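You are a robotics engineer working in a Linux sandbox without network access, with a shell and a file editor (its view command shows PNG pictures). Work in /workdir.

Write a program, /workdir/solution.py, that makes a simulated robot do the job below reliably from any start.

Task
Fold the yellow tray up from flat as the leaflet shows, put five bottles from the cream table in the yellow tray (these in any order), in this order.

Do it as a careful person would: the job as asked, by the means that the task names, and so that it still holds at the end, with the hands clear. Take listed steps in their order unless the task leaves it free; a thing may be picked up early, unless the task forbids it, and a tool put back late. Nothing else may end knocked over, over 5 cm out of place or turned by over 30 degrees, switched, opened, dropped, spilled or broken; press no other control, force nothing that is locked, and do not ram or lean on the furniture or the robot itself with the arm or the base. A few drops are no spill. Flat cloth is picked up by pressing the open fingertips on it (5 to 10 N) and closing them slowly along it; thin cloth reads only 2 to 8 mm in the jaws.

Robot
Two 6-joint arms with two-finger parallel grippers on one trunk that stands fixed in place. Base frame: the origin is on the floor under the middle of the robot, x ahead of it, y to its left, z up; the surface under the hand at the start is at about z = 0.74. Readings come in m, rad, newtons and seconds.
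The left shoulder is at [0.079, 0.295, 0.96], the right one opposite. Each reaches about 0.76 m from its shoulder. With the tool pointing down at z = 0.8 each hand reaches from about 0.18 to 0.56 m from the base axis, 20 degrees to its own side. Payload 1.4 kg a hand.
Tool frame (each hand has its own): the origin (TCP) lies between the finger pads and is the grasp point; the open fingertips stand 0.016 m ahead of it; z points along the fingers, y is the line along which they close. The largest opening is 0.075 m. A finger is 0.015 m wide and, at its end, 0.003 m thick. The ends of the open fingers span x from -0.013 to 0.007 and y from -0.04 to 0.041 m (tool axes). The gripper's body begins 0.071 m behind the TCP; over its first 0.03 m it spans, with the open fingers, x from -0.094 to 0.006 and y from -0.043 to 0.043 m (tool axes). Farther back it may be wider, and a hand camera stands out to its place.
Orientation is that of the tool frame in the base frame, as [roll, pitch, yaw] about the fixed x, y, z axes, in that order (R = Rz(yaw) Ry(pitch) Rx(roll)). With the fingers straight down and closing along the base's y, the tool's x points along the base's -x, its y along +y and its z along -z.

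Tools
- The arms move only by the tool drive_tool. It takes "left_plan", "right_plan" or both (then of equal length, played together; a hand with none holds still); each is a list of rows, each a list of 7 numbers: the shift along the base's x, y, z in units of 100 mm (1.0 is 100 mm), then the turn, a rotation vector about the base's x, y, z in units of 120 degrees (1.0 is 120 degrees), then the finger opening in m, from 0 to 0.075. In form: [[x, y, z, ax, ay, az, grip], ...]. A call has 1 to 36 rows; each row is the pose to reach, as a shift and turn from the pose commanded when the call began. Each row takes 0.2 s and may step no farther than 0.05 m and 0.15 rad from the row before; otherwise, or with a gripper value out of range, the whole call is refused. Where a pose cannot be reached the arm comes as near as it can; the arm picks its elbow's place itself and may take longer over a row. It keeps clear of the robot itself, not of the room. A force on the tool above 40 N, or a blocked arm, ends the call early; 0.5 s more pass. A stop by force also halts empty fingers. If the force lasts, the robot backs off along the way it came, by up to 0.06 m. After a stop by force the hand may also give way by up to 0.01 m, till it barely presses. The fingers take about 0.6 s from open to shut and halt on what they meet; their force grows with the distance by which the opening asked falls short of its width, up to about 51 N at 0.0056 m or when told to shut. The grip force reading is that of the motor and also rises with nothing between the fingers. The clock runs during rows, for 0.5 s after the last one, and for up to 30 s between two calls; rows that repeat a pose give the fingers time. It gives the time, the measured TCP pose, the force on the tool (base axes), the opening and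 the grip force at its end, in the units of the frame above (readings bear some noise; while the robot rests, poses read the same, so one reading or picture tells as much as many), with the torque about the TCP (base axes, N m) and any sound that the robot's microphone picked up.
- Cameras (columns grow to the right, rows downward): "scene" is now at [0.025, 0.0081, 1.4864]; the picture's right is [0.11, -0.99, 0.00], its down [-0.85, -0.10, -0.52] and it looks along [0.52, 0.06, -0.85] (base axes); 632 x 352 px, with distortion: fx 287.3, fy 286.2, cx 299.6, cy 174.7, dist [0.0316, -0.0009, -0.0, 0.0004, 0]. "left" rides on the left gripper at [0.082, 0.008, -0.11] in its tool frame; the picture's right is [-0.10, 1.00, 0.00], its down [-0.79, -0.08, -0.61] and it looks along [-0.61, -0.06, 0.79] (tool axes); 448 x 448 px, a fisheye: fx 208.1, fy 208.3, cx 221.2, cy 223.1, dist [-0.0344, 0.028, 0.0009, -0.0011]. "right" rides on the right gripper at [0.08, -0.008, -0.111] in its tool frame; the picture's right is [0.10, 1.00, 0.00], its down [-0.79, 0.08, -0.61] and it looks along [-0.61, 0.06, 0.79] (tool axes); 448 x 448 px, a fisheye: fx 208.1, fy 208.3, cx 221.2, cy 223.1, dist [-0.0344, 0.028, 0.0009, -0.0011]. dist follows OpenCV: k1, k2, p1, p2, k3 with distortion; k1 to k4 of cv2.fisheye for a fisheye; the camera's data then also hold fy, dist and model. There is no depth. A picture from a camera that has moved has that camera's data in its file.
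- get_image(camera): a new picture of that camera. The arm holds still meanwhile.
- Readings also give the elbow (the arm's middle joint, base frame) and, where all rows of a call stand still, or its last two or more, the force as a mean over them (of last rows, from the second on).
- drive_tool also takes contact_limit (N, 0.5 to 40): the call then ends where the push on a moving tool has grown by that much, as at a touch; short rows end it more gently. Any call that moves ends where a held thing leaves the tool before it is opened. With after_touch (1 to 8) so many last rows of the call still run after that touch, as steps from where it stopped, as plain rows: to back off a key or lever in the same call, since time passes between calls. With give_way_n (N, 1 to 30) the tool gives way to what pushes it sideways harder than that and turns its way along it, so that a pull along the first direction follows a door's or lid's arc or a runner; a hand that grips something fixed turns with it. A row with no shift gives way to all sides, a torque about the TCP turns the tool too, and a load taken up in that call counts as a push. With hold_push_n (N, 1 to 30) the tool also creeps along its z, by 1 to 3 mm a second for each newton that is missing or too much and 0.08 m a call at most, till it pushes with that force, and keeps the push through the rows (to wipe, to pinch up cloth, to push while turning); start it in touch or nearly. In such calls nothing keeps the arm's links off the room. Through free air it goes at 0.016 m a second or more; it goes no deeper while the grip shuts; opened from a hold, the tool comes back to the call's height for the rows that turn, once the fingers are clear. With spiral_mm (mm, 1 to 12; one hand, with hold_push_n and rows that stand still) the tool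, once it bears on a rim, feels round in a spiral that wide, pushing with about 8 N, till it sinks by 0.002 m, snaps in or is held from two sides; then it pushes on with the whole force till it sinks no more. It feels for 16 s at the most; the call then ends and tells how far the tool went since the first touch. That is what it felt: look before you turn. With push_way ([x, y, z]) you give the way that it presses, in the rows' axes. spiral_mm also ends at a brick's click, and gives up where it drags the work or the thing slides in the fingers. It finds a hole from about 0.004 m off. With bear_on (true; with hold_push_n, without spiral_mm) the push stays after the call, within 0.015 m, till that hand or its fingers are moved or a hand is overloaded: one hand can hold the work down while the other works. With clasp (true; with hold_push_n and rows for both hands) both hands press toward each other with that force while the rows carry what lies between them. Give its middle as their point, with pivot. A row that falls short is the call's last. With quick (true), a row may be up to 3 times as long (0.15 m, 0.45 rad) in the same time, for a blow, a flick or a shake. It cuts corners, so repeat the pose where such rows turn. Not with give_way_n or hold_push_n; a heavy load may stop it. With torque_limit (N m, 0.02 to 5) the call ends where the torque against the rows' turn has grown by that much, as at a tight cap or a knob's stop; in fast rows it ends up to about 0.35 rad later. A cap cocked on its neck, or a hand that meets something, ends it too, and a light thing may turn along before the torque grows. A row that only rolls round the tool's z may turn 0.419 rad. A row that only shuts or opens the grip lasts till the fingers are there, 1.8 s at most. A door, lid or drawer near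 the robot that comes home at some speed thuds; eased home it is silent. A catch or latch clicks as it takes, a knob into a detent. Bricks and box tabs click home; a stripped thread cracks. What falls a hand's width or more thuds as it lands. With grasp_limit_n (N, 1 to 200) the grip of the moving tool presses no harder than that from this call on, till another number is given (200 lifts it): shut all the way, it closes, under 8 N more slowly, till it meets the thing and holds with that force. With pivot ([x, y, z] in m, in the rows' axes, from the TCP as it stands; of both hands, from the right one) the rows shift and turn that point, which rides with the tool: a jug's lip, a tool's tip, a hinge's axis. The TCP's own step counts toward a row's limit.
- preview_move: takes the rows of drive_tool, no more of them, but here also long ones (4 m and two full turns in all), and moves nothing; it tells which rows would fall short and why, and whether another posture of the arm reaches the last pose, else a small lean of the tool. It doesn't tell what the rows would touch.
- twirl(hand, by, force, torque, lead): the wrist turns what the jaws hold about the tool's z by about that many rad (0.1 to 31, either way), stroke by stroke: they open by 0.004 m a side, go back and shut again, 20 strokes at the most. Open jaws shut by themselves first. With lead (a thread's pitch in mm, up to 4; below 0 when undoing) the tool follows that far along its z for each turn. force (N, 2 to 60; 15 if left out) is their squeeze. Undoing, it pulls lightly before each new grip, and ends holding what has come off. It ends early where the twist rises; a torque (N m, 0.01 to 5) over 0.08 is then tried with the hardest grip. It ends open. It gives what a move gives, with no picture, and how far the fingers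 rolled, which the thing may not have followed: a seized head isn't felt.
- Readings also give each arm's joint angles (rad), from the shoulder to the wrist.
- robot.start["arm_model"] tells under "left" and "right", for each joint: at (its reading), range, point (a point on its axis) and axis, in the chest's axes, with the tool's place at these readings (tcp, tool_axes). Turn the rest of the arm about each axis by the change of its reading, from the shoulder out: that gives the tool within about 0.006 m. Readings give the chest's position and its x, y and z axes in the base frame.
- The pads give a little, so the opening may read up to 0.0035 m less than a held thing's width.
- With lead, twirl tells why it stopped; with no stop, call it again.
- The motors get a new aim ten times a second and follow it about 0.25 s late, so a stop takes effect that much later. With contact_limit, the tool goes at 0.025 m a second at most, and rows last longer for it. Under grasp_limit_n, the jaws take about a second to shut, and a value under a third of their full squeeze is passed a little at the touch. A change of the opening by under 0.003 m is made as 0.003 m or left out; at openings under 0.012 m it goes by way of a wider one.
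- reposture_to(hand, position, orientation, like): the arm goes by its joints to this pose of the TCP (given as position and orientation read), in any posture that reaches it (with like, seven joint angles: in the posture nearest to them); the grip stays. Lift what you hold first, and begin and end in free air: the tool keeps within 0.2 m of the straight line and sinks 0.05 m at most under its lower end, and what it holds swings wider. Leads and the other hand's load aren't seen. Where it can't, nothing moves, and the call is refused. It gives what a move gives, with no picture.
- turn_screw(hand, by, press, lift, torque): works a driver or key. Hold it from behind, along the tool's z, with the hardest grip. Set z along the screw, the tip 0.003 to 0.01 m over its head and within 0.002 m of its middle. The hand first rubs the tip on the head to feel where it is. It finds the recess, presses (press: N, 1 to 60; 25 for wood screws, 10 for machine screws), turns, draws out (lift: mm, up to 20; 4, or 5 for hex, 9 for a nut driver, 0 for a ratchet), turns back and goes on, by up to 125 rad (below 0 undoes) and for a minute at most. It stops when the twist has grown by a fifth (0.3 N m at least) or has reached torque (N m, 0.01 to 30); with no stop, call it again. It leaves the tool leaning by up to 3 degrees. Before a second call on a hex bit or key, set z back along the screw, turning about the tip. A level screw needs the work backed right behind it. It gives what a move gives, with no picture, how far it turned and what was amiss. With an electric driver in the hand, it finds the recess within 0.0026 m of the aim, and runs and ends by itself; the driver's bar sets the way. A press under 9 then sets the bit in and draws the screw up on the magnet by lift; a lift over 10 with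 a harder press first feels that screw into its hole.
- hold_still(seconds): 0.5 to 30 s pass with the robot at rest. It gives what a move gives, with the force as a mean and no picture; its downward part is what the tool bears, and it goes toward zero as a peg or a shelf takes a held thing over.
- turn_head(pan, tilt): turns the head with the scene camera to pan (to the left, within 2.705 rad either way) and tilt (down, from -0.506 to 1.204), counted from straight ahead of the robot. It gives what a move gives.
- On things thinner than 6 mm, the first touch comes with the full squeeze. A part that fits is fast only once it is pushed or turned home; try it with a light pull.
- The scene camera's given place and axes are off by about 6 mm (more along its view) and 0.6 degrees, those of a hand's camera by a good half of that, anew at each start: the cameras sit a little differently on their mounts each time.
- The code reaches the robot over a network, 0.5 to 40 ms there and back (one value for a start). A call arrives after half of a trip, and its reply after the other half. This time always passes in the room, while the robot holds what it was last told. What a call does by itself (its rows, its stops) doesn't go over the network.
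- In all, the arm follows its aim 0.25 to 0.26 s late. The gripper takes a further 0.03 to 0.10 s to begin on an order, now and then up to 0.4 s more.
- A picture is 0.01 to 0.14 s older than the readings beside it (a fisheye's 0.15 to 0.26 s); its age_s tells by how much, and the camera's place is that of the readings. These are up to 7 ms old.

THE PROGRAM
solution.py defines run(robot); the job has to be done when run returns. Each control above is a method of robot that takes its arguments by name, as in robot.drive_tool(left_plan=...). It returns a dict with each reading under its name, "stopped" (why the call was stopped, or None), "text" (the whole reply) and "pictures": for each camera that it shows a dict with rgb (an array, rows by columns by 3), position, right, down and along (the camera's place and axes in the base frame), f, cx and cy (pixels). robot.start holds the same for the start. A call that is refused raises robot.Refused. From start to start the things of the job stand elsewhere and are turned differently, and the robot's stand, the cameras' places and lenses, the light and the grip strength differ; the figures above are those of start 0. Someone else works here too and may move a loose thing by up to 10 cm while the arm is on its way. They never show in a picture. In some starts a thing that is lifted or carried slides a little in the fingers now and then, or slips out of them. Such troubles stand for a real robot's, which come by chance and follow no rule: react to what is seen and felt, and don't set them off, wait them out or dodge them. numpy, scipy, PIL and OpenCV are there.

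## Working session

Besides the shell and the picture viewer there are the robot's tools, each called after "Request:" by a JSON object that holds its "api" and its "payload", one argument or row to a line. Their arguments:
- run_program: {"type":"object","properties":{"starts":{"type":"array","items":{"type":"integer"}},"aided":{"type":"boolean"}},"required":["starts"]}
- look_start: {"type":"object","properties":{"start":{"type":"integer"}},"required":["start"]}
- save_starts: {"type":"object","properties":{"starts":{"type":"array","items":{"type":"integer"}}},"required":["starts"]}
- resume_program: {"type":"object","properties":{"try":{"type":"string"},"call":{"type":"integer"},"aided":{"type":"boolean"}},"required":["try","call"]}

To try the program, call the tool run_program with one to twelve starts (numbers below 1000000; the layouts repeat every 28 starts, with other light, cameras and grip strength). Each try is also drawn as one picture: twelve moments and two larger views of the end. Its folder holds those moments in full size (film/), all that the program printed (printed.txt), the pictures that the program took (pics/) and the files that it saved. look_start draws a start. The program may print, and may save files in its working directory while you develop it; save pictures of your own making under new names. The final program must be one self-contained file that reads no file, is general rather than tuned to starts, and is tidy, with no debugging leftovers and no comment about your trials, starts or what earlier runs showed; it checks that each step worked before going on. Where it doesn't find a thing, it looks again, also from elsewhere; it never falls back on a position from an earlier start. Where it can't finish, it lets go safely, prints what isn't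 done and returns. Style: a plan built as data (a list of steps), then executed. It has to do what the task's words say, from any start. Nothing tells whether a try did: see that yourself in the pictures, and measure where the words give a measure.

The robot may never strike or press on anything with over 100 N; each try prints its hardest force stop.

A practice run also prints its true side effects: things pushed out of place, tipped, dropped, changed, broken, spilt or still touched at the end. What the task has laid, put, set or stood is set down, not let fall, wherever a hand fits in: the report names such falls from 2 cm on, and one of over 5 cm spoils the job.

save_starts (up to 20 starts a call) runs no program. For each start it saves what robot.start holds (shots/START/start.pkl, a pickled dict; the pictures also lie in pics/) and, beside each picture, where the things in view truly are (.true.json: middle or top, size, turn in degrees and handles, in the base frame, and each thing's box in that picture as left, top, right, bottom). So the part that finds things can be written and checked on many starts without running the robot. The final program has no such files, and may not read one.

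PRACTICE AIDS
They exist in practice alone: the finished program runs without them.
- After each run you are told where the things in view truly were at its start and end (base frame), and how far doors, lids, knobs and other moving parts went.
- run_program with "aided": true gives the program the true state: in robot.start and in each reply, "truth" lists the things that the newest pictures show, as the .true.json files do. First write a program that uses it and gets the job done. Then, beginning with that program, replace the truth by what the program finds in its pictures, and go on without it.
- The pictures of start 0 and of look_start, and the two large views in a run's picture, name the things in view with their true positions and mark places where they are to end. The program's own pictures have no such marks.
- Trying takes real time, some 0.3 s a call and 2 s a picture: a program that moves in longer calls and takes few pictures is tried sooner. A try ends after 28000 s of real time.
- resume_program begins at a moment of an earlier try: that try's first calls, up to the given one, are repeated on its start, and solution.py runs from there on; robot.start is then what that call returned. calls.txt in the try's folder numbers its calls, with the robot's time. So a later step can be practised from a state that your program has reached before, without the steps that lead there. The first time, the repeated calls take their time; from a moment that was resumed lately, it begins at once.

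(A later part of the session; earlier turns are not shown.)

```bash
cd /workdir && ls && wc -l src/*.py && cat mk3.sh out.sh outs.sh dev/spy.py dev/z3.py dev/tail.py
```

```text
__pycache__
dev
mk.sh
mk2.sh
mk3.sh
old
out.sh
outs.sh
pics
runs
shots
solution.py
src
start0
tmp
   68 src/a_math.py
   93 src/b_kin.py
   98 src/c_cam.py
  173 src/d_rig.py
  124 src/e_tray.py
  163 src/f_sight.py
  156 src/g_room.py
  281 src/h_moves.py
  223 src/i_job.py
  367 src/j_steps.py
   18 src/k_plan.py
 1764 total
#!/bin/bash
cd /workdir; cat src/*.py dev/h.py dev/spy.py "$@" dev/tail.py > solution.py; cat src/*.py dev/h.py > tmp/L.py; python3 -m py_compile solution.py
#!/bin/bash
d=$(ls -d /workdir/runs/* | sort -V | tail -1); echo $d; cut -c1-${1:-200} $d/out.txt
#!/bin/bash
# outs.sh N width : out.txt of the last N runs
for d in $(ls -d /workdir/runs/* | sort -V | tail -${1:-1}); do echo "== $(basename $d)"; cut -c1-${2:-200} $d/out.txt; done

# ---- dev tracing
def est(j,keys=None): return ' '.join(k[0][0]+''.join('+' if v>0 else '-' for v in k[1:])+'=%.0f'%v for k,v in j.tray.angles.items() if (k in keys if keys else abs(v)>.7))
def wrapm(cls,name,after):
    f=getattr(cls,name)
    def g(s,*a,**k):
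        r=f(s,*a,**k); after(s,r,*a,**k); return r
    g.__name__=name; setattr(cls,name,g)
def sw(w): return '%s %s %s m%d'%(w.side,w.script.__name__,{k:(int(v) if abs(v)>=1 else round(float(v),3)) if np.isscalar(v) else np.round(v,3).tolist() for k,v in w.setting.items() if k not in('s','e','bottle')},w.margin*1000)
_track=track
def track(*a,**k):
    r=_track(*a,**k); DEV['agree']=r.tolist(); return r
_fit=Hands.fit
def fit(j,cams,hinges=()):
    hinges=list(hinges); c0=j.tray.centre; y0=j.tray.yaw; DEV['pics']+=1
    if DEV.get('keep') or hinges: keep(j,cams,'%03d'%DEV['calls'])
    r=_fit(j,cams,hinges)
    if not r and not(DEV.get('keep') or hinges): keep(j,cams,'%03d'%DEV['calls'])
    ag=A(DEV['agree']).sum(0)
    if hinges or not r or DEV.get('loud') or ag[1]<.7*ag[0]: print('  fit',DEV['calls'],'OK' if r else 'FAIL',DEV['agree'],'moved',mm(j.tray.centre-c0)[:2],'%.1f'%(j.tray.yaw-y0),est(j,hinges) if hinges else '','|',tang() if DEV['truth'] else '')
    return r
Hands.fit=fit
_app=Job.approach
def approach(j,w): print(' >',DEV['calls'],sw(w)); _app(j,w)
Job.approach=approach
_mb=Job.move_bottle
def move_bottle(j,plans):
    w,b=max(plans,key=lambda p:p[0].merit if p[0] else -9); print(' >',DEV['calls'],w and sw(w),b.foot[:2].round(3),'' if b.standing else 'LYING'); _mb(j,plans)
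Job.move_bottle=move_bottle
def _go(j,r,side,ways,*a,**k):
    if DEV.get('loud'):
        w=ways[-1]; arm=j.arms[side]; print('   go',DEV['calls'],'lag',mm(j.where(side,w.tool)-w.p),'f',np.round(arm.felt(w.tool)@j.tray.T,1),'w',arm.width,tang())
wrapm(Hands,'go',_go)
wrapm(Hands,'land',lambda j,r,side,way:print('  landed',mm(j.where(side,way.tool)-way.p)))
wrapm(Hands,'placing',lambda j,r,*a:print('  place (%.2f %.2f %.0f) -> (%.2f %.2f %.0f) merit %.0f'%(*r[1][0].centre[:2],r[1][0].yaw,*r[1][-1].centre[:2],r[1][-1].yaw,r[0]*1000)))
wrapm(Room,'find_bottles',lambda s,r,*a:print('  bottles',[b.foot[:2].round(2).tolist()+([] if b.standing else ['L']) for b in s.bottles]))
def steps(j,first=0,last=99):
    for i,(name,f,args) in enumerate(PLAN):
        if first<=i<=last:
            print('##',i,name,'t',DEV.get('time')); getattr(j,f.__name__)(*args); save(str(i),j)
def run(robot):
    j=Job(robot); DEV['loud']=False; steps(j,0,0); DEV['loud']=True; steps(j,1)
_run=run
def run(robot):
    f=io.StringIO(); t0=time.process_time()
    with contextlib.redirect_stdout(f):
        try: _run(Spy(robot))
        except Exception: print(traceback.format_exc()[-1100:])
        print('cpu %.0f s'%(time.process_time()-t0))
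    open('out.txt','w').write(f.getvalue())
```

```bash
cd /workdir && cat src/a_math.py src/b_kin.py src/c_cam.py src/d_rig.py
```

```text
"""Fold a roll-end card tray up from flat and stand five bottles in it."""
import itertools
import math
import re

import cv2
import numpy as np
from scipy.ndimage import map_coordinates
from scipy.optimize import least_squares
from scipy.spatial.transform import Rotation

A = np.array
X, Y, UP = np.eye(3)
DOWN = np.diag([-1., 1., -1.])
SIDES = ('left', 'right')
OTHER = {'left': 'right', 'right': 'left'}


class Trouble(Exception):
    """A step did not go as planned."""


# ---------------------------------------------------------------- geometry

def unit(v):
    v = A(v, float)
    return v / np.linalg.norm(v, axis=-1, keepdims=True)


def turn(vector):
    return cv2.Rodrigues(A(vector, float))[0]


def about(axis, degrees):
    return turn(A(axis) * math.radians(degrees))


def rotvec(R):
    return Rotation.from_matrix(R).as_rotvec()


def square(M):
    """The rotation nearest to M."""
    u, _, vt = np.linalg.svd(M)
    return u @ vt


def swing(start, degrees, toward=UP):
    """The direction start, swung toward another that is square to it."""
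    return start * math.cos(math.radians(degrees)) + toward * math.sin(math.radians(degrees))


def aimed(azimuth, lean, roll=0):
    """Fingers down, leaning toward the azimuth, the camera on the low side unless rolled."""
    return about(UP, azimuth) @ about(Y, -lean) @ about(UP, roll) @ DOWN


def wrap(angle):
    return (angle + np.pi) % (2 * np.pi) - np.pi


def dot(a, b):
    return (a * b).sum(-1)


def box_distance(points, low, high):
    return np.linalg.norm(np.maximum(np.maximum(low - points, points - high), 0), axis=-1)


# ---------------------------------------------------------------- the arms' kinematics and bulk

JOINTS = [0, 1, 3, 4, 5, 6]
# Spheres (x, y, z, radius) that cover a finger, y counted outward from its pad, and the rest of a hand.
FINGER = A([(x, y, z, r) for z, y, r, xs in (
    (14.5, .7, 1.5, (6, 0, -5)), (8, 1.5, 2.5, (5, -3, -11)), (0, 2.5, 3.5, (4, -7, -17)),
    (-14, 4.5, 6, (2, -13, -28)), (-32, 8, 9, (-1, -22, -42)), (-52, 14, 15, (-6, -30, -55, -80))) for x in xs]) / 1000
PALM = A([(x, y, -78, 20) for x in (-10, -45, -80) for y in (-28, 0, 28)]
         + [(-44, 0, z, 33) for z in (-110, -140, -170, -200)]
         + [(25, 0, -120, 14), (52, 0, -120, 14), (82, 0, -115, 26)]) / 1000
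HAND = 2 * len(FINGER) + len(PALM)
RADII = np.r_[FINGER[:, 3], FINGER[:, 3], PALM[:, 3], .034, [.042] * 6]


def hand_spheres(p, R, grip):
    half = np.broadcast_to(A(grip, float) / 2, p.shape[:-1])[..., None, None]
    finger = FINGER[:, :3] + half * Y
    local = np.concatenate([finger, finger * [1, -1, 1], PALM[:, :3] + 0 * half], -2)
    return p[..., None, :] + local @ np.swapaxes(R, -1, -2)


class Chain:
    """Forward and inverse kinematics of one arm; all methods take stacks of poses too."""

    def __init__(self, model, origin, axes):
        self.at = A(model['at'])[JOINTS]
        self.range = A(model['range'])[JOINTS]
        self.points = origin + A(model['point'])[JOINTS] @ axes
        self.axes = unit(A(model['axis'])[JOINTS] @ axes)
        self.tcp = origin + A(model['tcp']) @ axes
        self.R = square((A(model['tool_axes']) @ axes).T)
        self.skew = A([np.cross(np.eye(3), axis) for axis in self.axes])
        P = self.points
        wrist = P[5] + self.axes[5] * ((P[4] - P[5]) @ self.axes[5])
        self.wrist = self.R.T @ (wrist - self.tcp)
        self.links = [np.linalg.norm(a - b) for a, b in ((P[1], P[2]), (P[2], P[3]), (P[3], wrist))]
        self.shoulder = np.hypot(*(P[1] - P[0])[:2]), P[1][2]
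        self.zero = self.angles(self.tcp, self.R)[0]
        slopes = wrap(self.angles(*self.fk(self.at + .01 * np.eye(6))[:2])[0] - self.zero) / .01
        self.to_joints = np.linalg.inv(np.round(slopes))

    def fk(self, q):
        """Tool place and axes, and each joint's point and axis."""
        q = A(q, float) - self.at
        R, t, points, axes = np.eye(3), np.zeros(3), [], []
        for i, K in enumerate(self.skew):
            points.append(R @ self.points[i] + t)
            axes.append(R @ self.axes[i])
            a = q[..., i, None, None]
            R = R @ (np.eye(3) + np.sin(a) * K + (1 - np.cos(a)) * (K @ K))
            t = points[-1] - R @ self.points[i]
        return (R @ self.tcp + t, R @ self.R,
                np.stack(np.broadcast_arrays(*points), -2), np.stack(np.broadcast_arrays(*axes), -2))

    def angles(self, p, R):
        """The posture as plain geometric angles, and how much reach is left."""
        upper, fore, drop = self.links
        w = p + R @ self.wrist - self.points[0]
        heading = np.arctan2(w[..., 1], w[..., 0])
        out = np.stack([np.cos(heading), np.sin(heading), 0 * heading], -1)
        side, z = np.cross(UP, out), R[..., :, 2]
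        pitch = np.arctan2(dot(z, out), -z[..., 2])
        r = dot(w, out) - drop * np.sin(pitch) - self.shoulder[0]
        h = w[..., 2] + self.points[0][2] + drop * np.cos(pitch) - self.shoulder[1]
        d = np.hypot(r, h)
        a = np.arccos(np.clip((upper ** 2 + d ** 2 - fore ** 2) / (2 * upper * d), -1, 1))
        b = np.arccos(np.clip((fore ** 2 + d ** 2 - upper ** 2) / (2 * fore * d), -1, 1))
        ahead = unit(np.cross(z, side))
        roll = np.arctan2(dot(R[..., :, 1], ahead), -dot(R[..., :, 0], ahead))
        rise = np.arctan2(h, r)
        return np.stack([heading, rise + a, rise - b, pitch, np.arcsin(np.clip(dot(z, side), -1, 1)), roll], -1), upper + fore - d

    def ik(self, p, R):
        """Joint angles, and the room left to the nearest limit (rad; below 0 is out of reach)."""
        angles, slack = self.angles(p, R)
        q = self.at + wrap(angles - self.zero) @ self.to_joints
        q[..., 5] = wrap(q[..., 5])
        room = np.minimum(q - self.range[:, 0], self.range[:, 1] - q).min(-1)
        return q, np.minimum(room, 10 * slack)

    def spheres(self, q, grip):
        """Centres of the spheres (see RADII) that cover hand and forearm."""
        p, R, P, _ = self.fk(q)
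        fore = P[..., 3:4, :] + (P[..., 2:3, :] - P[..., 3:4, :]) * np.linspace(0, 1, 6)[:, None]
        return np.concatenate([hand_spheres(p, R, grip), P[..., 4:5, :], fore], -2)


def apart(a, b):
    """Least gap between two arms' spheres."""
    squares = dot(a, a)[..., :, None] + dot(b, b)[..., None, :] - 2 * a @ np.swapaxes(b, -1, -2)
    return (np.sqrt(abs(squares)) - RADII[:, None] - RADII).min((-1, -2))


# ---------------------------------------------------------------- cameras

class Camera:
    """A picture with its lens and its place in the base frame."""

    def __init__(self, picture):
        self.rgb = picture['rgb']
        self.p = A(picture['position'], float)
        self.R = square(A([picture['right'], picture['down'], picture['along']]).T)
        self.f = A([picture['f'], picture.get('fy', picture['f'])])
        self.centre = A([picture['cx'], picture['cy']])
        self.dist = A(picture.get('dist', [0] * 5), float)
        self.fisheye = picture.get('model') == 'fisheye'
        self.doubt = A([.006] * 3 + [.01] * 3)          # of its place (m) and axes (rad)
        self.read_colours()

    def read_colours(self):
        """Maps of each pixel's colour, and of whether it shows card or the robot."""
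        smooth = cv2.GaussianBlur(self.rgb.astype(np.float32), (0, 0), .6)
        red, green, blue = np.moveaxis(smooth, -1, 0)
        self.light = (red + green) / 2
        self.yellow = self.light - blue
        self.card = ramp(self.yellow / (self.light + 8), .38, .53) * (green > .58 * red) * (red > .9 * green)
        self.hues = [3 * (red - green) / (red + green + 30), 2 * self.yellow / (self.light + blue + 30), .6 * np.log(self.light + 10)]
        dark = ((smooth.max(2) < 95) & (np.ptp(smooth, axis=2) < 16)).astype(np.uint8)
        self.hidden = grown(cv2.morphologyEx(dark, cv2.MORPH_OPEN, np.ones((7, 7), np.uint8)), 2)
        self.arms = np.zeros_like(dark)

    def hide(self, centres, radii):
        """Mark what lies behind these spheres."""
        distances = np.linalg.norm(centres - self.p, axis=1)
        ahead = (centres - self.p) @ self.R[:, 2] > .15 * distances
        for pixel, radius in zip(self.project(centres[ahead]), (self.f[0] * radii / distances)[ahead]):
            cv2.circle(self.arms, tuple(int(c) for c in pixel), int(radius + 2), 1, -1)
        self.hidden |= self.arms

    def project(self, points, p=None, R=None):
        """Pixels of points, seen from the camera's place or from another."""
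        v = (A(points, float) - (self.p if p is None else p)) @ (self.R if R is None else R)
        d = self.dist
        if self.fisheye:
            r = np.hypot(v[..., 0], v[..., 1]) + 1e-12
            angle = np.minimum(np.arctan2(r, v[..., 2]), 1.7)
            xy = v[..., :2] * (angle * np.polyval([*d[3::-1], 1], angle ** 2) / r)[..., None]
        else:
            x, y = np.moveaxis(np.clip(v[..., :2] / np.maximum(v[..., 2:], 1e-3), -3, 3), -1, 0)
            r = x * x + y * y
            k = 1 + r * (d[0] + r * (d[1] + r * d[4]))
            xy = np.stack([x * k + 2 * d[2] * x * y + d[3] * (r + 2 * x * x),
                           y * k + 2 * d[3] * x * y + d[2] * (r + 2 * y * y)], -1)
        return xy * self.f + self.centre

    def rays(self, pixels):
        xy = (A(pixels, float) - self.centre) / self.f
        if self.fisheye:
            r = angle = np.hypot(xy[..., 0], xy[..., 1]) + 1e-12
            for _ in range(12):
                angle = r / np.polyval([*self.dist[3::-1], 1], angle ** 2)
            v = np.concatenate([xy * (np.sin(angle) / r)[..., None], np.cos(angle)[..., None]], -1)
        else:
            xy = cv2.undistortPoints(xy.reshape(-1, 1, 2), np.eye(3), self.dist).reshape(xy.shape)
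            v = unit(np.concatenate([xy, np.ones_like(xy[..., :1])], -1))
        return v @ self.R.T

    def at_height(self, pixels, z):
        rays = self.rays(pixels)
        return self.p + rays * ((z - self.p[2]) / rays[..., 2])[..., None]


def ramp(value, low, high):
    return np.clip((value - low) / (high - low), 0, 1)


def grown(mask, cells):
    return cv2.dilate(mask.astype(np.uint8), cv2.getStructuringElement(cv2.MORPH_ELLIPSE, (2 * cells + 1,) * 2))


def sample(image, pixels, outside=0., order=1):
    return map_coordinates(image, [pixels[..., 1], pixels[..., 0]], order=order, cval=outside)


def fingertip_pixel(camera, guess):
    """The upper end of the dark finger near a pixel, or None."""
    x0, y0 = np.round(guess).astype(int) - 16
    zoom = 6
    patch = camera.rgb[y0:y0 + 40, x0:x0 + 33].max(2).astype(np.float32)
    patch = cv2.resize(patch, None, fx=zoom, fy=zoom, interpolation=cv2.INTER_CUBIC)
    dark, light = np.percentile(patch, [4, 70])
    count, labels, stats, _ = cv2.connectedComponentsWithStats((patch < dark + .45 * (light - dark)).astype(np.uint8))
    if count < 2:
        return None
    ys, xs = np.nonzero(labels == 1 + np.argmax(stats[1:, 4]))
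    end = ys < ys.min() + 2 * zoom
    if ys.min() == 0 or np.ptp(xs[end]) > 8 * zoom:
        return None
    return A([x0, y0]) + (A([xs[end].mean(), ys.min()]) + .5) / zoom - .5


# ---------------------------------------------------------------- moving the soft arms

OPEN = .075
TIP = A([0, 0, .016])
STIFFNESS = A([80., 80, 80, 10, 10, 10])                # N m / rad
FRICTION = A([.005, .015, .008, .012, .010, .007])      # rad by which a joint trails its command
NO_FORCE = np.zeros(3)


class Way:
    """A waypoint: where a point of the tool is to be, the force that it exerts there, and the creases' angles by then."""

    def __init__(self, p, R, grip, force=NO_FORCE, tool=TIP, rows=1, shape=None):
        self.p, self.R, self.grip, self.force = A(p, float), R, grip, A(force, float)
        self.tool, self.rows, self.shape = tool, rows, shape or {}

    @property
    def tcp(self):
        return self.p - self.R @ self.tool

    def but(self, shift=0, **changes):
        return Way(**{**vars(self), 'p': self.p + shift, **changes})


def trace(start, ways, step=.03, turn_step=.1):
    """TCP places, axes, openings, forces and tool points along straight lines through the waypoints."""
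    rows = []
    tcp, R, grip, force = start.tcp, start.R, start.grip, start.force
    for way in ways:
        first, spin = tcp + R @ way.tool, rotvec(way.R @ R.T)
        count = max(way.rows, math.ceil(max(np.linalg.norm(way.p - first) / step, np.linalg.norm(spin) / turn_step) - .05))
        for f in np.arange(1, count + 1) / count:
            axes = turn(spin * f) @ R
            rows.append((first + (way.p - first) * f - axes @ way.tool, axes, grip + (way.grip - grip) * f,
                         force + (way.force - force) * f, way.tool))
        tcp, R, grip, force, _ = rows[-1]
    return [A(column) for column in zip(*rows)]


class Arm:
    """One arm: its readings, its goal, and what the hand camera has taught about its errors."""

    def __init__(self, side, start):
        self.side, self.sign = side, 1 if side == 'left' else -1
        self.chain = Chain(start['arm_model'][side], A(start['chest position']), A(start['chest axes']))
        self.read = self.goal = self.order = self.chain.at
        self.grip = self.width = start[side + '_grip_width']
        self.force, self.heading = NO_FORCE, np.zeros(6)
        self.offset, self.play, self.friction = np.zeros(6), np.full(6, .005), FRICTION
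        self.mount, self.mount_shift, self.mount_turn = None, np.zeros(3), np.zeros(3)
        self.error, self.doubt = np.zeros(3), A([.02] * 3 + [.07] * 3)
        self.in_step = True

    def joints(self):
        return self.read + self.offset - self.play * self.heading

    def pose(self):
        return self.chain.fk(self.joints())[:2]

    def mounted(self, shift=None, twist=None):
        """The hand camera's true place and axes in the tool frame."""
        shift, twist = (self.mount_shift, self.mount_turn) if shift is None else (shift, twist)
        return TIP + turn(twist) @ (self.mount[0] + shift - TIP), turn(twist) @ self.mount[1]

    def point(self, tool=TIP):
        p, R = self.pose()
        return p + R @ tool

    def aim(self, tool=TIP):
        """The waypoint last driven to."""
        p, R = self.chain.fk(self.goal)[:2]
        return Way(p + R @ tool, R, self.grip, self.force, tool)

    def levers(self, q, tool):
        p, R, points, axes = self.chain.fk(q)
        return np.cross(axes, (p + (R @ tool[..., None])[..., 0])[..., None, :] - points)

    def felt(self, tool=TIP):
        """The force that the tool exerts, from how far the joints stand off their commands."""
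        weight = 1 / (STIFFNESS * FRICTION)
        torque = STIFFNESS * (self.order - self.read - self.friction * self.heading)
        return np.linalg.lstsq(self.levers(self.joints(), tool) * weight[:, None], torque * weight, rcond=None)[0]

    def spheres(self):
        return self.chain.spheres(self.joints(), self.grip)


class Rig:
    """The robot's controls, with the joints' give, friction and offsets made up for."""

    def __init__(self, robot):
        self.robot = robot
        self.arms = {side: Arm(side, robot.start) for side in SIDES}
        self.reply, self.clicks, self.scene = robot.start, 0, None

    def note(self, reply):
        if 'left_position' in reply:
            self.reply = reply
            for side, arm in self.arms.items():
                arm.read, arm.width = A(reply[side + '_joint angles'])[JOINTS], reply[side + '_grip_width']
        self.clicks += 'click' in reply['text']
        return reply

    def move(self, side, ways, step=.03, turn_step=.1, **options):
        arm = self.arms[side]
        p, R, grips, forces, tools = trace(arm.aim(), ways, step, turn_step)
        q, room = arm.chain.ik(p, R)
        if room.min() < -.05:
            raise Trouble(f'the {side} hand cannot reach that far')
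        self.drive(side, q, grips, (arm.levers(q, tools) @ forces[..., None])[..., 0], forces, **options)

    def drive(self, side, path, grips, torques, forces, carrying=False, **options):
        """Follow a path of joint angles."""
        arm = self.arms[side]
        steps, lapses = list(zip(path, grips, torques, forces)), 0
        while steps:
            rows, goal, heading, order = [], arm.goal, arm.heading, arm.order
            for index, (q, grip, torque, force) in enumerate(steps):
                heading = np.clip(heading + (q - goal) / .003, -1, 1)
                target = q - arm.offset + heading * (arm.friction + arm.play) + torque / STIFFNESS
                target = np.clip(target, arm.chain.range[:, 0] + .005, arm.chain.range[:, 1] - .005)
                (p0, p1), (R0, R1) = arm.chain.fk([order, target])[:2]
                count = math.ceil(max(np.linalg.norm(p1 - p0) / .045, np.linalg.norm(rotvec(R1 @ R0.T)) / .14, .1))
                if len(rows) + count > 36:
                    break
                rows += [(order + (target - order) * k / count, q, heading, grip, force, index) for k in range(1, count + 1)]
                goal, order = q, target
            p, R = arm.chain.fk([arm.order] + [row[0] for row in rows])[:2]
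            plan = np.c_[(p[1:] - p[0]) * 10, rotvec(R[1:] @ R[0].T) / math.radians(120),
                         np.clip([row[3] for row in rows], 0, OPEN)]
            reply = self.note(self.robot.drive_tool(**{side + '_plan': plan.tolist()}, **options))
            stop = reply['stopped'] or ('out of reach' if 'out of reach' in reply['text'] else None)
            where = re.search(r'row (\d+)', stop or '')
            arm.order, arm.goal, arm.heading, arm.grip, arm.force, index = rows[min(int(where[1]), len(rows)) - 1 if where else -1]
            steps = steps[index + (not stop):]
            if stop:
                arm.order, arm.goal, arm.force, arm.in_step = arm.read, arm.joints(), NO_FORCE, False
                lapses += 1
                if 'left the tool' not in stop or carrying or lapses > 3:
                    raise Trouble(f'the {side} arm was stopped: {stop}')
                self.get_in_step(side)

    def get_in_step(self, side):
        """After a stop the commanded pose is unknown; command it anew."""
        arm = self.arms[side]
        p, R = arm.chain.fk(arm.order)[:2]
        try:
            self.note(self.robot.reposture_to(hand=side, position=p.tolist(), like=np.insert(arm.order, 2, 0).tolist(),
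                                              orientation=Rotation.from_matrix(R).as_euler('xyz').tolist()))
            arm.in_step = True
        except self.robot.Refused:
            pass

    def wait(self, seconds):
        self.note(self.robot.hold_still(seconds=seconds))

    def picture(self, name):
        camera = Camera(self.note(self.robot.get_image(camera=name))['pictures'][name])
        if name in SIDES:
            arm = self.arms[name]
            R = Rotation.from_euler('xyz', self.reply[name + '_orientation']).as_matrix()
            arm.mount = R.T @ (camera.p - self.reply[name + '_position']), R.T @ camera.R
            camera.read, camera.heading, camera.doubt = arm.read, arm.heading, arm.doubt
            (p, R), (place, axes) = arm.pose(), arm.mounted()
            camera.p, camera.R = p + R @ place, R @ axes
        elif self.scene:
            camera.p, camera.R, camera.doubt = *self.scene, A([.002] * 3 + [.003] * 3)
        for side, arm in self.arms.items():
            if side != name:
                camera.hide(arm.spheres(), RADII * 1.2)
        return camera
```

```bash
cd /workdir && cat src/e_tray.py src/f_sight.py
```

```text
# ---------------------------------------------------------------- the tray's pattern
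# Tray frame: origin under the floor's middle, x across (away from the robot), y along (to the left).
# s = -1 or 1 names the near or far long wall, e = -1 or 1 the right or left end.

CARD = .003
HALF_WIDTH, HALF_LENGTH = .069, .113        # the floor, to its creases
WALL, EAR_ROOT, EAR, OUTER, TOP, INNER = .0483, .110, .066, .0485, .0065, .047
FLAP = OUTER + TOP + INNER


def pattern():
    """Each panel's parent, hinge point, hinge axis and outline in the flat blank."""
    w, n, z = HALF_WIDTH, HALF_LENGTH, CARD / 2
    ridge, lip = n + OUTER, n + OUTER + TOP
    panels = {'floor': (None, None, None, A([(w, -n), (w, n), (-w, n), (-w, -n)]))}
    for s in (1, -1):
        outline = A([(w, -.1115), (w + WALL, -.1115), (w + WALL, .1115), (w, .1115)])
        panels['wall', s] = 'floor', A([s * w, 0, z]), -s * Y, outline * [s, 1]
        for e in (1, -1):
            outline = A([(.1155, .110), (.113, .150), (.0997, .176), (.0765, .176), (.0727, .172), (.0727, .110)])
            panels['ear', s, e] = ('wall', s), A([0, e * EAR_ROOT, z]), e * X, outline * [s, e]
    for e in (1, -1):
        for name, parent, y0, y1, x0, x1 in (('outer', 'floor', n, ridge, .0705, .0705),
                                             ('top', ('outer', e), ridge, lip, .067, .067),
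                                             ('inner', ('top', e), lip, lip + INNER, .0667, .0638)):
            panels[name, e] = parent, A([0, e * y0, z]), e * X, A([(x0, y0), (x1, y1), (-x1, y1), (-x0, y0)]) * [1, e]
    return panels


def hangs_on(name, hinge):
    return name == hinge or (name != 'floor' and hangs_on(PANELS[name][0], hinge))


PANELS = pattern()
NAMES = list(PANELS)
HINGES = NAMES[1:]
MOVES = {hinge: A([hangs_on(name, hinge) for name in NAMES]) for hinge in HINGES}
BOUNDS = A([[[*outline.min(0), 0], [*outline.max(0), CARD]] for *_, outline in PANELS.values()])


def rim():
    """Points along the cut edges, creases and slots: place, outward direction, panel, whether cut."""
    cut = {'wall': (1,), 'ear': (0, 1, 2, 4), 'outer': (0, 2), 'top': (), 'inner': (0, 1, 2)}
    bent = {'wall': (3,), 'ear': (5,), 'outer': (1, 3), 'top': (1, 3), 'inner': (3,)}
    rows = []
    for index, name in enumerate(HINGES, 1):
        outline = PANELS[name][3]
        for edge in cut[name[0]] + bent[name[0]]:
            a, b = outline[edge], outline[(edge + 1) % len(outline)]
            out = unit([b[1] - a[1], a[0] - b[0]])
            out *= np.sign(out @ (a - outline.mean(0)))
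            count = max(2, round(np.linalg.norm(b - a) / .007))
            for f in (np.arange(count) + .7) / (count + .4):
                p = a + (b - a) * f
                on_tab = name[0] == 'inner' and edge == 1 and .021 < abs(p[0]) < .052
                if not on_tab:
                    rows.append(([*p, 0], [*out, 0], index, edge in cut[name[0]]))
    for s, e, x in itertools.product((1, -1), (1, -1), (.027, .036, .046)):
        rows.append(([s * x, e * .1045, 0], e * Y, 0, True))
    return [A(column) for column in zip(*rows)]


RIM = rim()


class Tray:
    """Where the tray is and how far each crease is folded (degrees)."""

    def __init__(self, centre, yaw, angles=None):
        self.centre, self.yaw = A(centre, float), yaw
        self.angles = {**dict.fromkeys(HINGES, 0.), **(angles or {})}

    @property
    def T(self):
        return about(UP, self.yaw)

    def folded(self, angles):
        return Tray(self.centre, self.yaw, {**self.angles, **angles})

    def at(self, p):
        return self.centre + A(p, float) @ self.T.T

    def local(self, p):
        return (p - self.centre) @ self.T

    def place(self, ways):
        """Waypoints given in the tray frame, in the base frame."""
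        T = self.T
        return [way.but(p=self.centre + T @ way.p, R=T @ way.R, force=T @ way.force) for way in ways]

    def frames(self):
        """Axes and origins of all panels in the base frame."""
        out = {'floor': (self.T, self.centre)}
        for name in HINGES:
            parent, point, axis, _ = PANELS[name]
            (R, t), bend = out[parent], about(axis, self.angles[name])
            out[name] = R @ bend, t + R @ (point - bend @ point)
        return A([R for R, _ in out.values()]), A([t for _, t in out.values()])

    def outlines(self):
        """Each panel's corners in the base frame."""
        return [np.c_[outline, np.full(len(outline), CARD / 2)] @ R.T + t
                for (*_, outline), R, t in zip(PANELS.values(), *self.frames())]

    def distances(self, points):
        """From each point to each panel."""
        R, t = self.frames()
        return box_distance(np.einsum('...pi,pij->...pj', points[..., None, :] - t, R), BOUNDS[:, 0], BOUNDS[:, 1])


def cast(frames, eye, rays):
    """Distance along each ray to the first panel that it meets."""
    nearest = np.full(len(rays), np.inf)
    for (*_, outline), R, t in zip(PANELS.values(), *frames):
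        o, d = (eye - t) @ R, rays @ R
        reach = (CARD * (o[2] > CARD / 2) - o[2]) / np.where(abs(d[:, 2]) < 1e-9, 1e-9, d[:, 2])
        rel = (o[:2] + d[:, :2] * reach[:, None])[:, None] - outline
        edge = np.roll(outline, -1, 0) - outline
        turns = edge[:, 0] * rel[..., 1] - edge[:, 1] * rel[..., 0]
        hit = (reach > 0) & ((turns >= 0).all(1) | (turns <= 0).all(1))
        nearest[hit] = np.minimum(nearest, reach)[hit]
    return nearest


# ---------------------------------------------------------------- seeing the tray

class Edges:
    """The rim points that a camera should see, and the nearest edge of the card across each in its picture."""

    def __init__(self, camera, frames, radius, panels=None):
        keep = slice(None) if panels is None else panels[RIM[2]]
        points, out, panel, cut = (column[keep] for column in RIM)
        R, t, eye = frames[0][panel], frames[1][panel], camera.p
        normal, out = R[:, :, 2], (R @ out[..., None])[..., 0]
        points = (R @ (points + np.outer(dot(eye - t, normal) > CARD / 2, CARD * UP))[..., None])[..., 0] + t
        distance, ray, inside = np.linalg.norm(points - eye, axis=1), unit(points - eye), points - out * .002 - eye
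        behind, before = np.split(cast(frames, eye, unit(np.r_[points + out * .003 - eye, inside])), 2)
        outline, face = np.isinf(behind), -dot(ray, out) * CARD / distance * camera.f[0]
        pixels = camera.project(points)
        seen = ((before > np.linalg.norm(inside, axis=1) - .002) & (abs(dot(ray, normal)) > .15)
                & (outline | (cut & (face > 1.5)) | (panel == 0)) & (sample(camera.hidden, pixels, 1, 0) == 0))
        self.points, self.panel, self.cut, self.outline, pixels, out, normal = (
            column[seen] for column in (points, panel, cut, outline, pixels, out, normal))
        slopes = (camera.project(self.points[:, None] + 1e-4 * np.eye(3)) - pixels[:, None]) / 1e-4
        along = unit((np.cross(normal, out)[:, None] @ slopes)[:, 0] + 1e-9)
        across = along[:, ::-1] * [1, -1]
        across *= np.sign(dot(across, (out[:, None] @ slopes)[:, 0]))[:, None]
        self.slope = (slopes @ across[..., None])[..., 0]
        steps = np.arange(-radius - 3, radius + 3.01, .5)
        line = pixels[:, None] + across[:, None] * steps[:, None]
        value = sum(sample(camera.yellow, line + along[:, None] * k) for k in (-1.5, 0, 1.5)) / 3
        card, hidden = sample(camera.card, line), sample(camera.hidden, line, 1, 0)
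        drop, where, row = value[:, :-4] - value[:, 4:], steps[2:-2], np.arange(len(pixels))
        share = drop / (value[:, :-4] + 25) * card[:, :-4] * (1 - hidden[:, 4:])
        best = np.argmax((np.minimum(share, .3 + .2 * share) * (1 - .3 * abs(where) / radius))[:, 4:-4], 1) + 4
        near = best[:, None] + np.arange(-3, 4)
        weight = np.maximum(drop[row[:, None], near] - .4 * drop[row, best][:, None], 0)
        self.off = dot(weight, where[near]) / (weight.sum(1) + 1e-6)
        bare = card[row, np.minimum(best + 8, len(steps) - 1)] < .7
        self.found = (share[row, best] > .15) & (bare | ~self.outline)
        self.pixels, self.across = pixels, across
        self.missing = ((card + hidden)[:, :len(steps) // 2].max(1) < .5)
        self.surplus = self.outline & (card[:, len(steps) // 2:].min(1) > .7)

    def score(self):
        """How well the picture bears the rim out."""
        return (self.found * np.where(self.outline, 1, .6) * np.where(self.cut, 1, .4)).sum() - 2 * self.missing.sum() - self.surplus.sum()


def track(tray, cameras, free=(), radii=(12, 8, 6, 4, 3, 3)):
    """Shift the tray, bend the free creases and nudge the cameras until the rim lies on the pictures' edges.

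    Gives, for each camera, how many rim points it should see and how many agree."""
    first = 3 + len(free)
    doubt = np.r_[.01, .01, .05, [.2] * len(free), np.concatenate([camera.doubt for camera in cameras])]
    total = np.zeros(len(doubt))
    for radius in radii:
        frames, rows, offs, trust = tray.frames(), [], [], []
        edges = [Edges(camera, frames, radius * (1 if camera.fisheye else .6)) for camera in cameras]
        for k, (camera, edge) in enumerate(zip(cameras, edges)):
            p, g, panel = edge.points[edge.found], edge.slope[edge.found], edge.panel[edge.found]
            J = np.zeros((len(p), len(doubt)))
            J[:, :3] = np.c_[g[:, :2], np.cross(p - tray.centre, g)[:, 2]]
            for i, hinge in enumerate(free, 3):
                (_, point, axis, _), (R, t) = PANELS[hinge], (part[NAMES.index(hinge)] for part in frames)
                J[:, i] = np.cross(p - R @ point - t, g) @ R @ axis * MOVES[hinge][panel]
            J[:, first + 6 * k:][:, :6] = -np.c_[g, np.cross(p - camera.p, g)]
            rows.append(J)
            offs.append(edge.off[edge.found])
            trust.append((np.where(edge.cut, 1, .15) * np.where(edge.outline, 1, .4))[edge.found])
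        J, off, trust, step = np.concatenate(rows), np.concatenate(offs), np.concatenate(trust), 0 * total
        for spread in radius * A([.8, .5, .3, .2]):
            weight = trust / (spread ** 2 + (off - J @ step) ** 2) * .5
            step = np.linalg.solve(J.T * weight @ J + np.diag(doubt ** -2.), J.T * weight @ off - total / doubt ** 2)
        total += step
        tray.centre, tray.yaw = tray.centre + [*step[:2], 0], tray.yaw + math.degrees(step[2])
        for hinge, bend in zip(free, step[3:]):
            tray.angles[hinge] += math.degrees(bend)
        for camera, nudge in zip(cameras, step[first:].reshape(-1, 6)):
            camera.p, camera.R = camera.p + nudge[:3], turn(nudge[3:]) @ camera.R
    return A([(len(edge.off), (edge.found & (abs(edge.off) < 1.5)).sum()) for edge in edges])


def guess(tray, cameras, hinge):
    """Try a crease at all angles and keep the one that the pictures bear out best; in doubt, the one expected."""
    angles = np.arange(-4, 113, 4.)
    scores = [sum(Edges(camera, frames, 4 if camera.fisheye else 1.5, MOVES[hinge]).score() for camera in cameras)
              for frames in (tray.folded({hinge: angle}).frames() for angle in angles)]
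    scores = np.convolve(np.pad(scores, 1, 'edge'), [.3, 1, .3], 'valid') - .1 * abs(angles - tray.angles[hinge])
    tray.angles[hinge] = angles[np.argmax(scores)]


class Map:
    """A grid over the table's plane, rows along x and columns along y."""

    def __init__(self, low, high, z, cell):
        self.low, self.cell = A(low, float), cell
        self.x, self.y = (np.arange(a, b, cell) for a, b in zip(low, high))
        self.points = np.stack(np.broadcast_arrays(self.x[:, None], self.y, z), -1)

    def draw(self, polygons):
        image = np.zeros(self.points.shape[:2], np.uint8)
        for corners in polygons:
            cv2.fillConvexPoly(image, np.round((corners[:, :2] - self.low) / self.cell * 16).astype(np.int32)[:, ::-1], 1, shift=4)
        return image


def locate(tray, camera, yaws):
    """Search the whole table for the tray, in the shape that it is thought to have."""
    z, cell, half = tray.centre[2], .004, .28
    table, patch = Map([-.1, -.6], [1.1, .8], z, cell), Map(tray.centre[:2] - half, tray.centre[:2] + half, z, cell)
    pixels = camera.project(table.points)
    card = ((2 * sample(camera.card, pixels) - 1) * (1 - sample(camera.hidden, pixels, 1, 0))).astype(np.float32)
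    matches = []
    for yaw in yaws:
        shadow = patch.draw([camera.p + (corners - camera.p) * (z - camera.p[2]) / (corners[:, 2:] - camera.p[2])
                             for corners in Tray(tray.centre, yaw, tray.angles).outlines()])
        template = 2 * shadow.astype(np.float32) - cv2.dilate(shadow, np.ones((9, 9), np.uint8))
        _, score, _, (column, row) = cv2.minMaxLoc(cv2.matchTemplate(card, template, cv2.TM_CCORR))
        matches.append((score / abs(template).sum(), yaw, table.points[row, column] + [half, half, 0]))
    score, tray.yaw, tray.centre = max(matches, key=lambda match: match[0])
    return score


def mount_shift(arm, cameras):
    """How far a hand camera sits from its given place, by where it shows the open fingertips; None if it does not."""
    tips = A([[.0083, y - .0007, .0119] for y in (-.0385, .0385)])
    shifts, (p, R) = [], arm.mount
    for camera in cameras:
        pixels = [fingertip_pixel(camera, near) for near in camera.project(tips, p, R)]
        if all(pixel is not None for pixel in pixels):
            fit = least_squares(lambda x: (camera.project(tips, p + x, R) - pixels).ravel(), np.zeros(3))
            if abs(fit.fun).max() < 1:
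                shifts.append(fit.x)
    return np.median(shifts, 0) if shifts else None


def calibrate(views, blank):
    """Fit the arms' joint offsets and play and their cameras' mounts to their views of the blank, and give its place.

    For each arm, views lists cameras, each with the tray as it was fitted to that camera alone."""
    data = [(arm, mount_shift(arm, [camera for camera, _ in pairs]),
             *map(A, zip(*[(camera.read, camera.heading, seen.local(camera.p), seen.T.T @ camera.R) for camera, seen in pairs])))
            for arm, pairs in views.items()]

    def placed(x):
        return Tray(blank.centre + [*x[:2], 0], blank.yaw + math.degrees(x[2]))

    def misfit(x):
        tray, errors = placed(x), [x[:3] / [.01, .01, .015]]
        for (arm, shift, read, heading, p_seen, R_seen), own in zip(data, x[3:].reshape(-1, 18)):
            p, R = arm.chain.fk(read + own[:6] - own[6:12] * heading)[:2]
            place, axes = arm.mounted(own[12:15], own[15:])
            errors += [(p + R @ place - tray.at(p_seen)).ravel() / .0015,
                       rotvec(R @ axes @ np.swapaxes(tray.T @ R_seen, 1, 2)).ravel() / .006,
                       own[:6] / [.015, .015, .02, .04, .04, .04], (own[6:12] - .005) / .004, own[15:] / .004,
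                       own[12:15] / .003 if shift is None else (own[12:15] - shift) / .0002]
        return np.concatenate(errors)

    start = np.concatenate([np.zeros(3)] + [np.r_[arm.offset, arm.play, arm.mount_shift, arm.mount_turn] for arm in views])
    x = least_squares(misfit, start, loss='soft_l1', x_scale=.01).x
    for arm, own in zip(views, x[3:].reshape(-1, 18)):
        arm.goal = arm.goal + own[:6] - arm.offset
        arm.offset, arm.play, arm.mount_shift, arm.mount_turn = own[:6], np.maximum(own[6:12], 0), own[12:15], own[15:]
    return placed(x)
```

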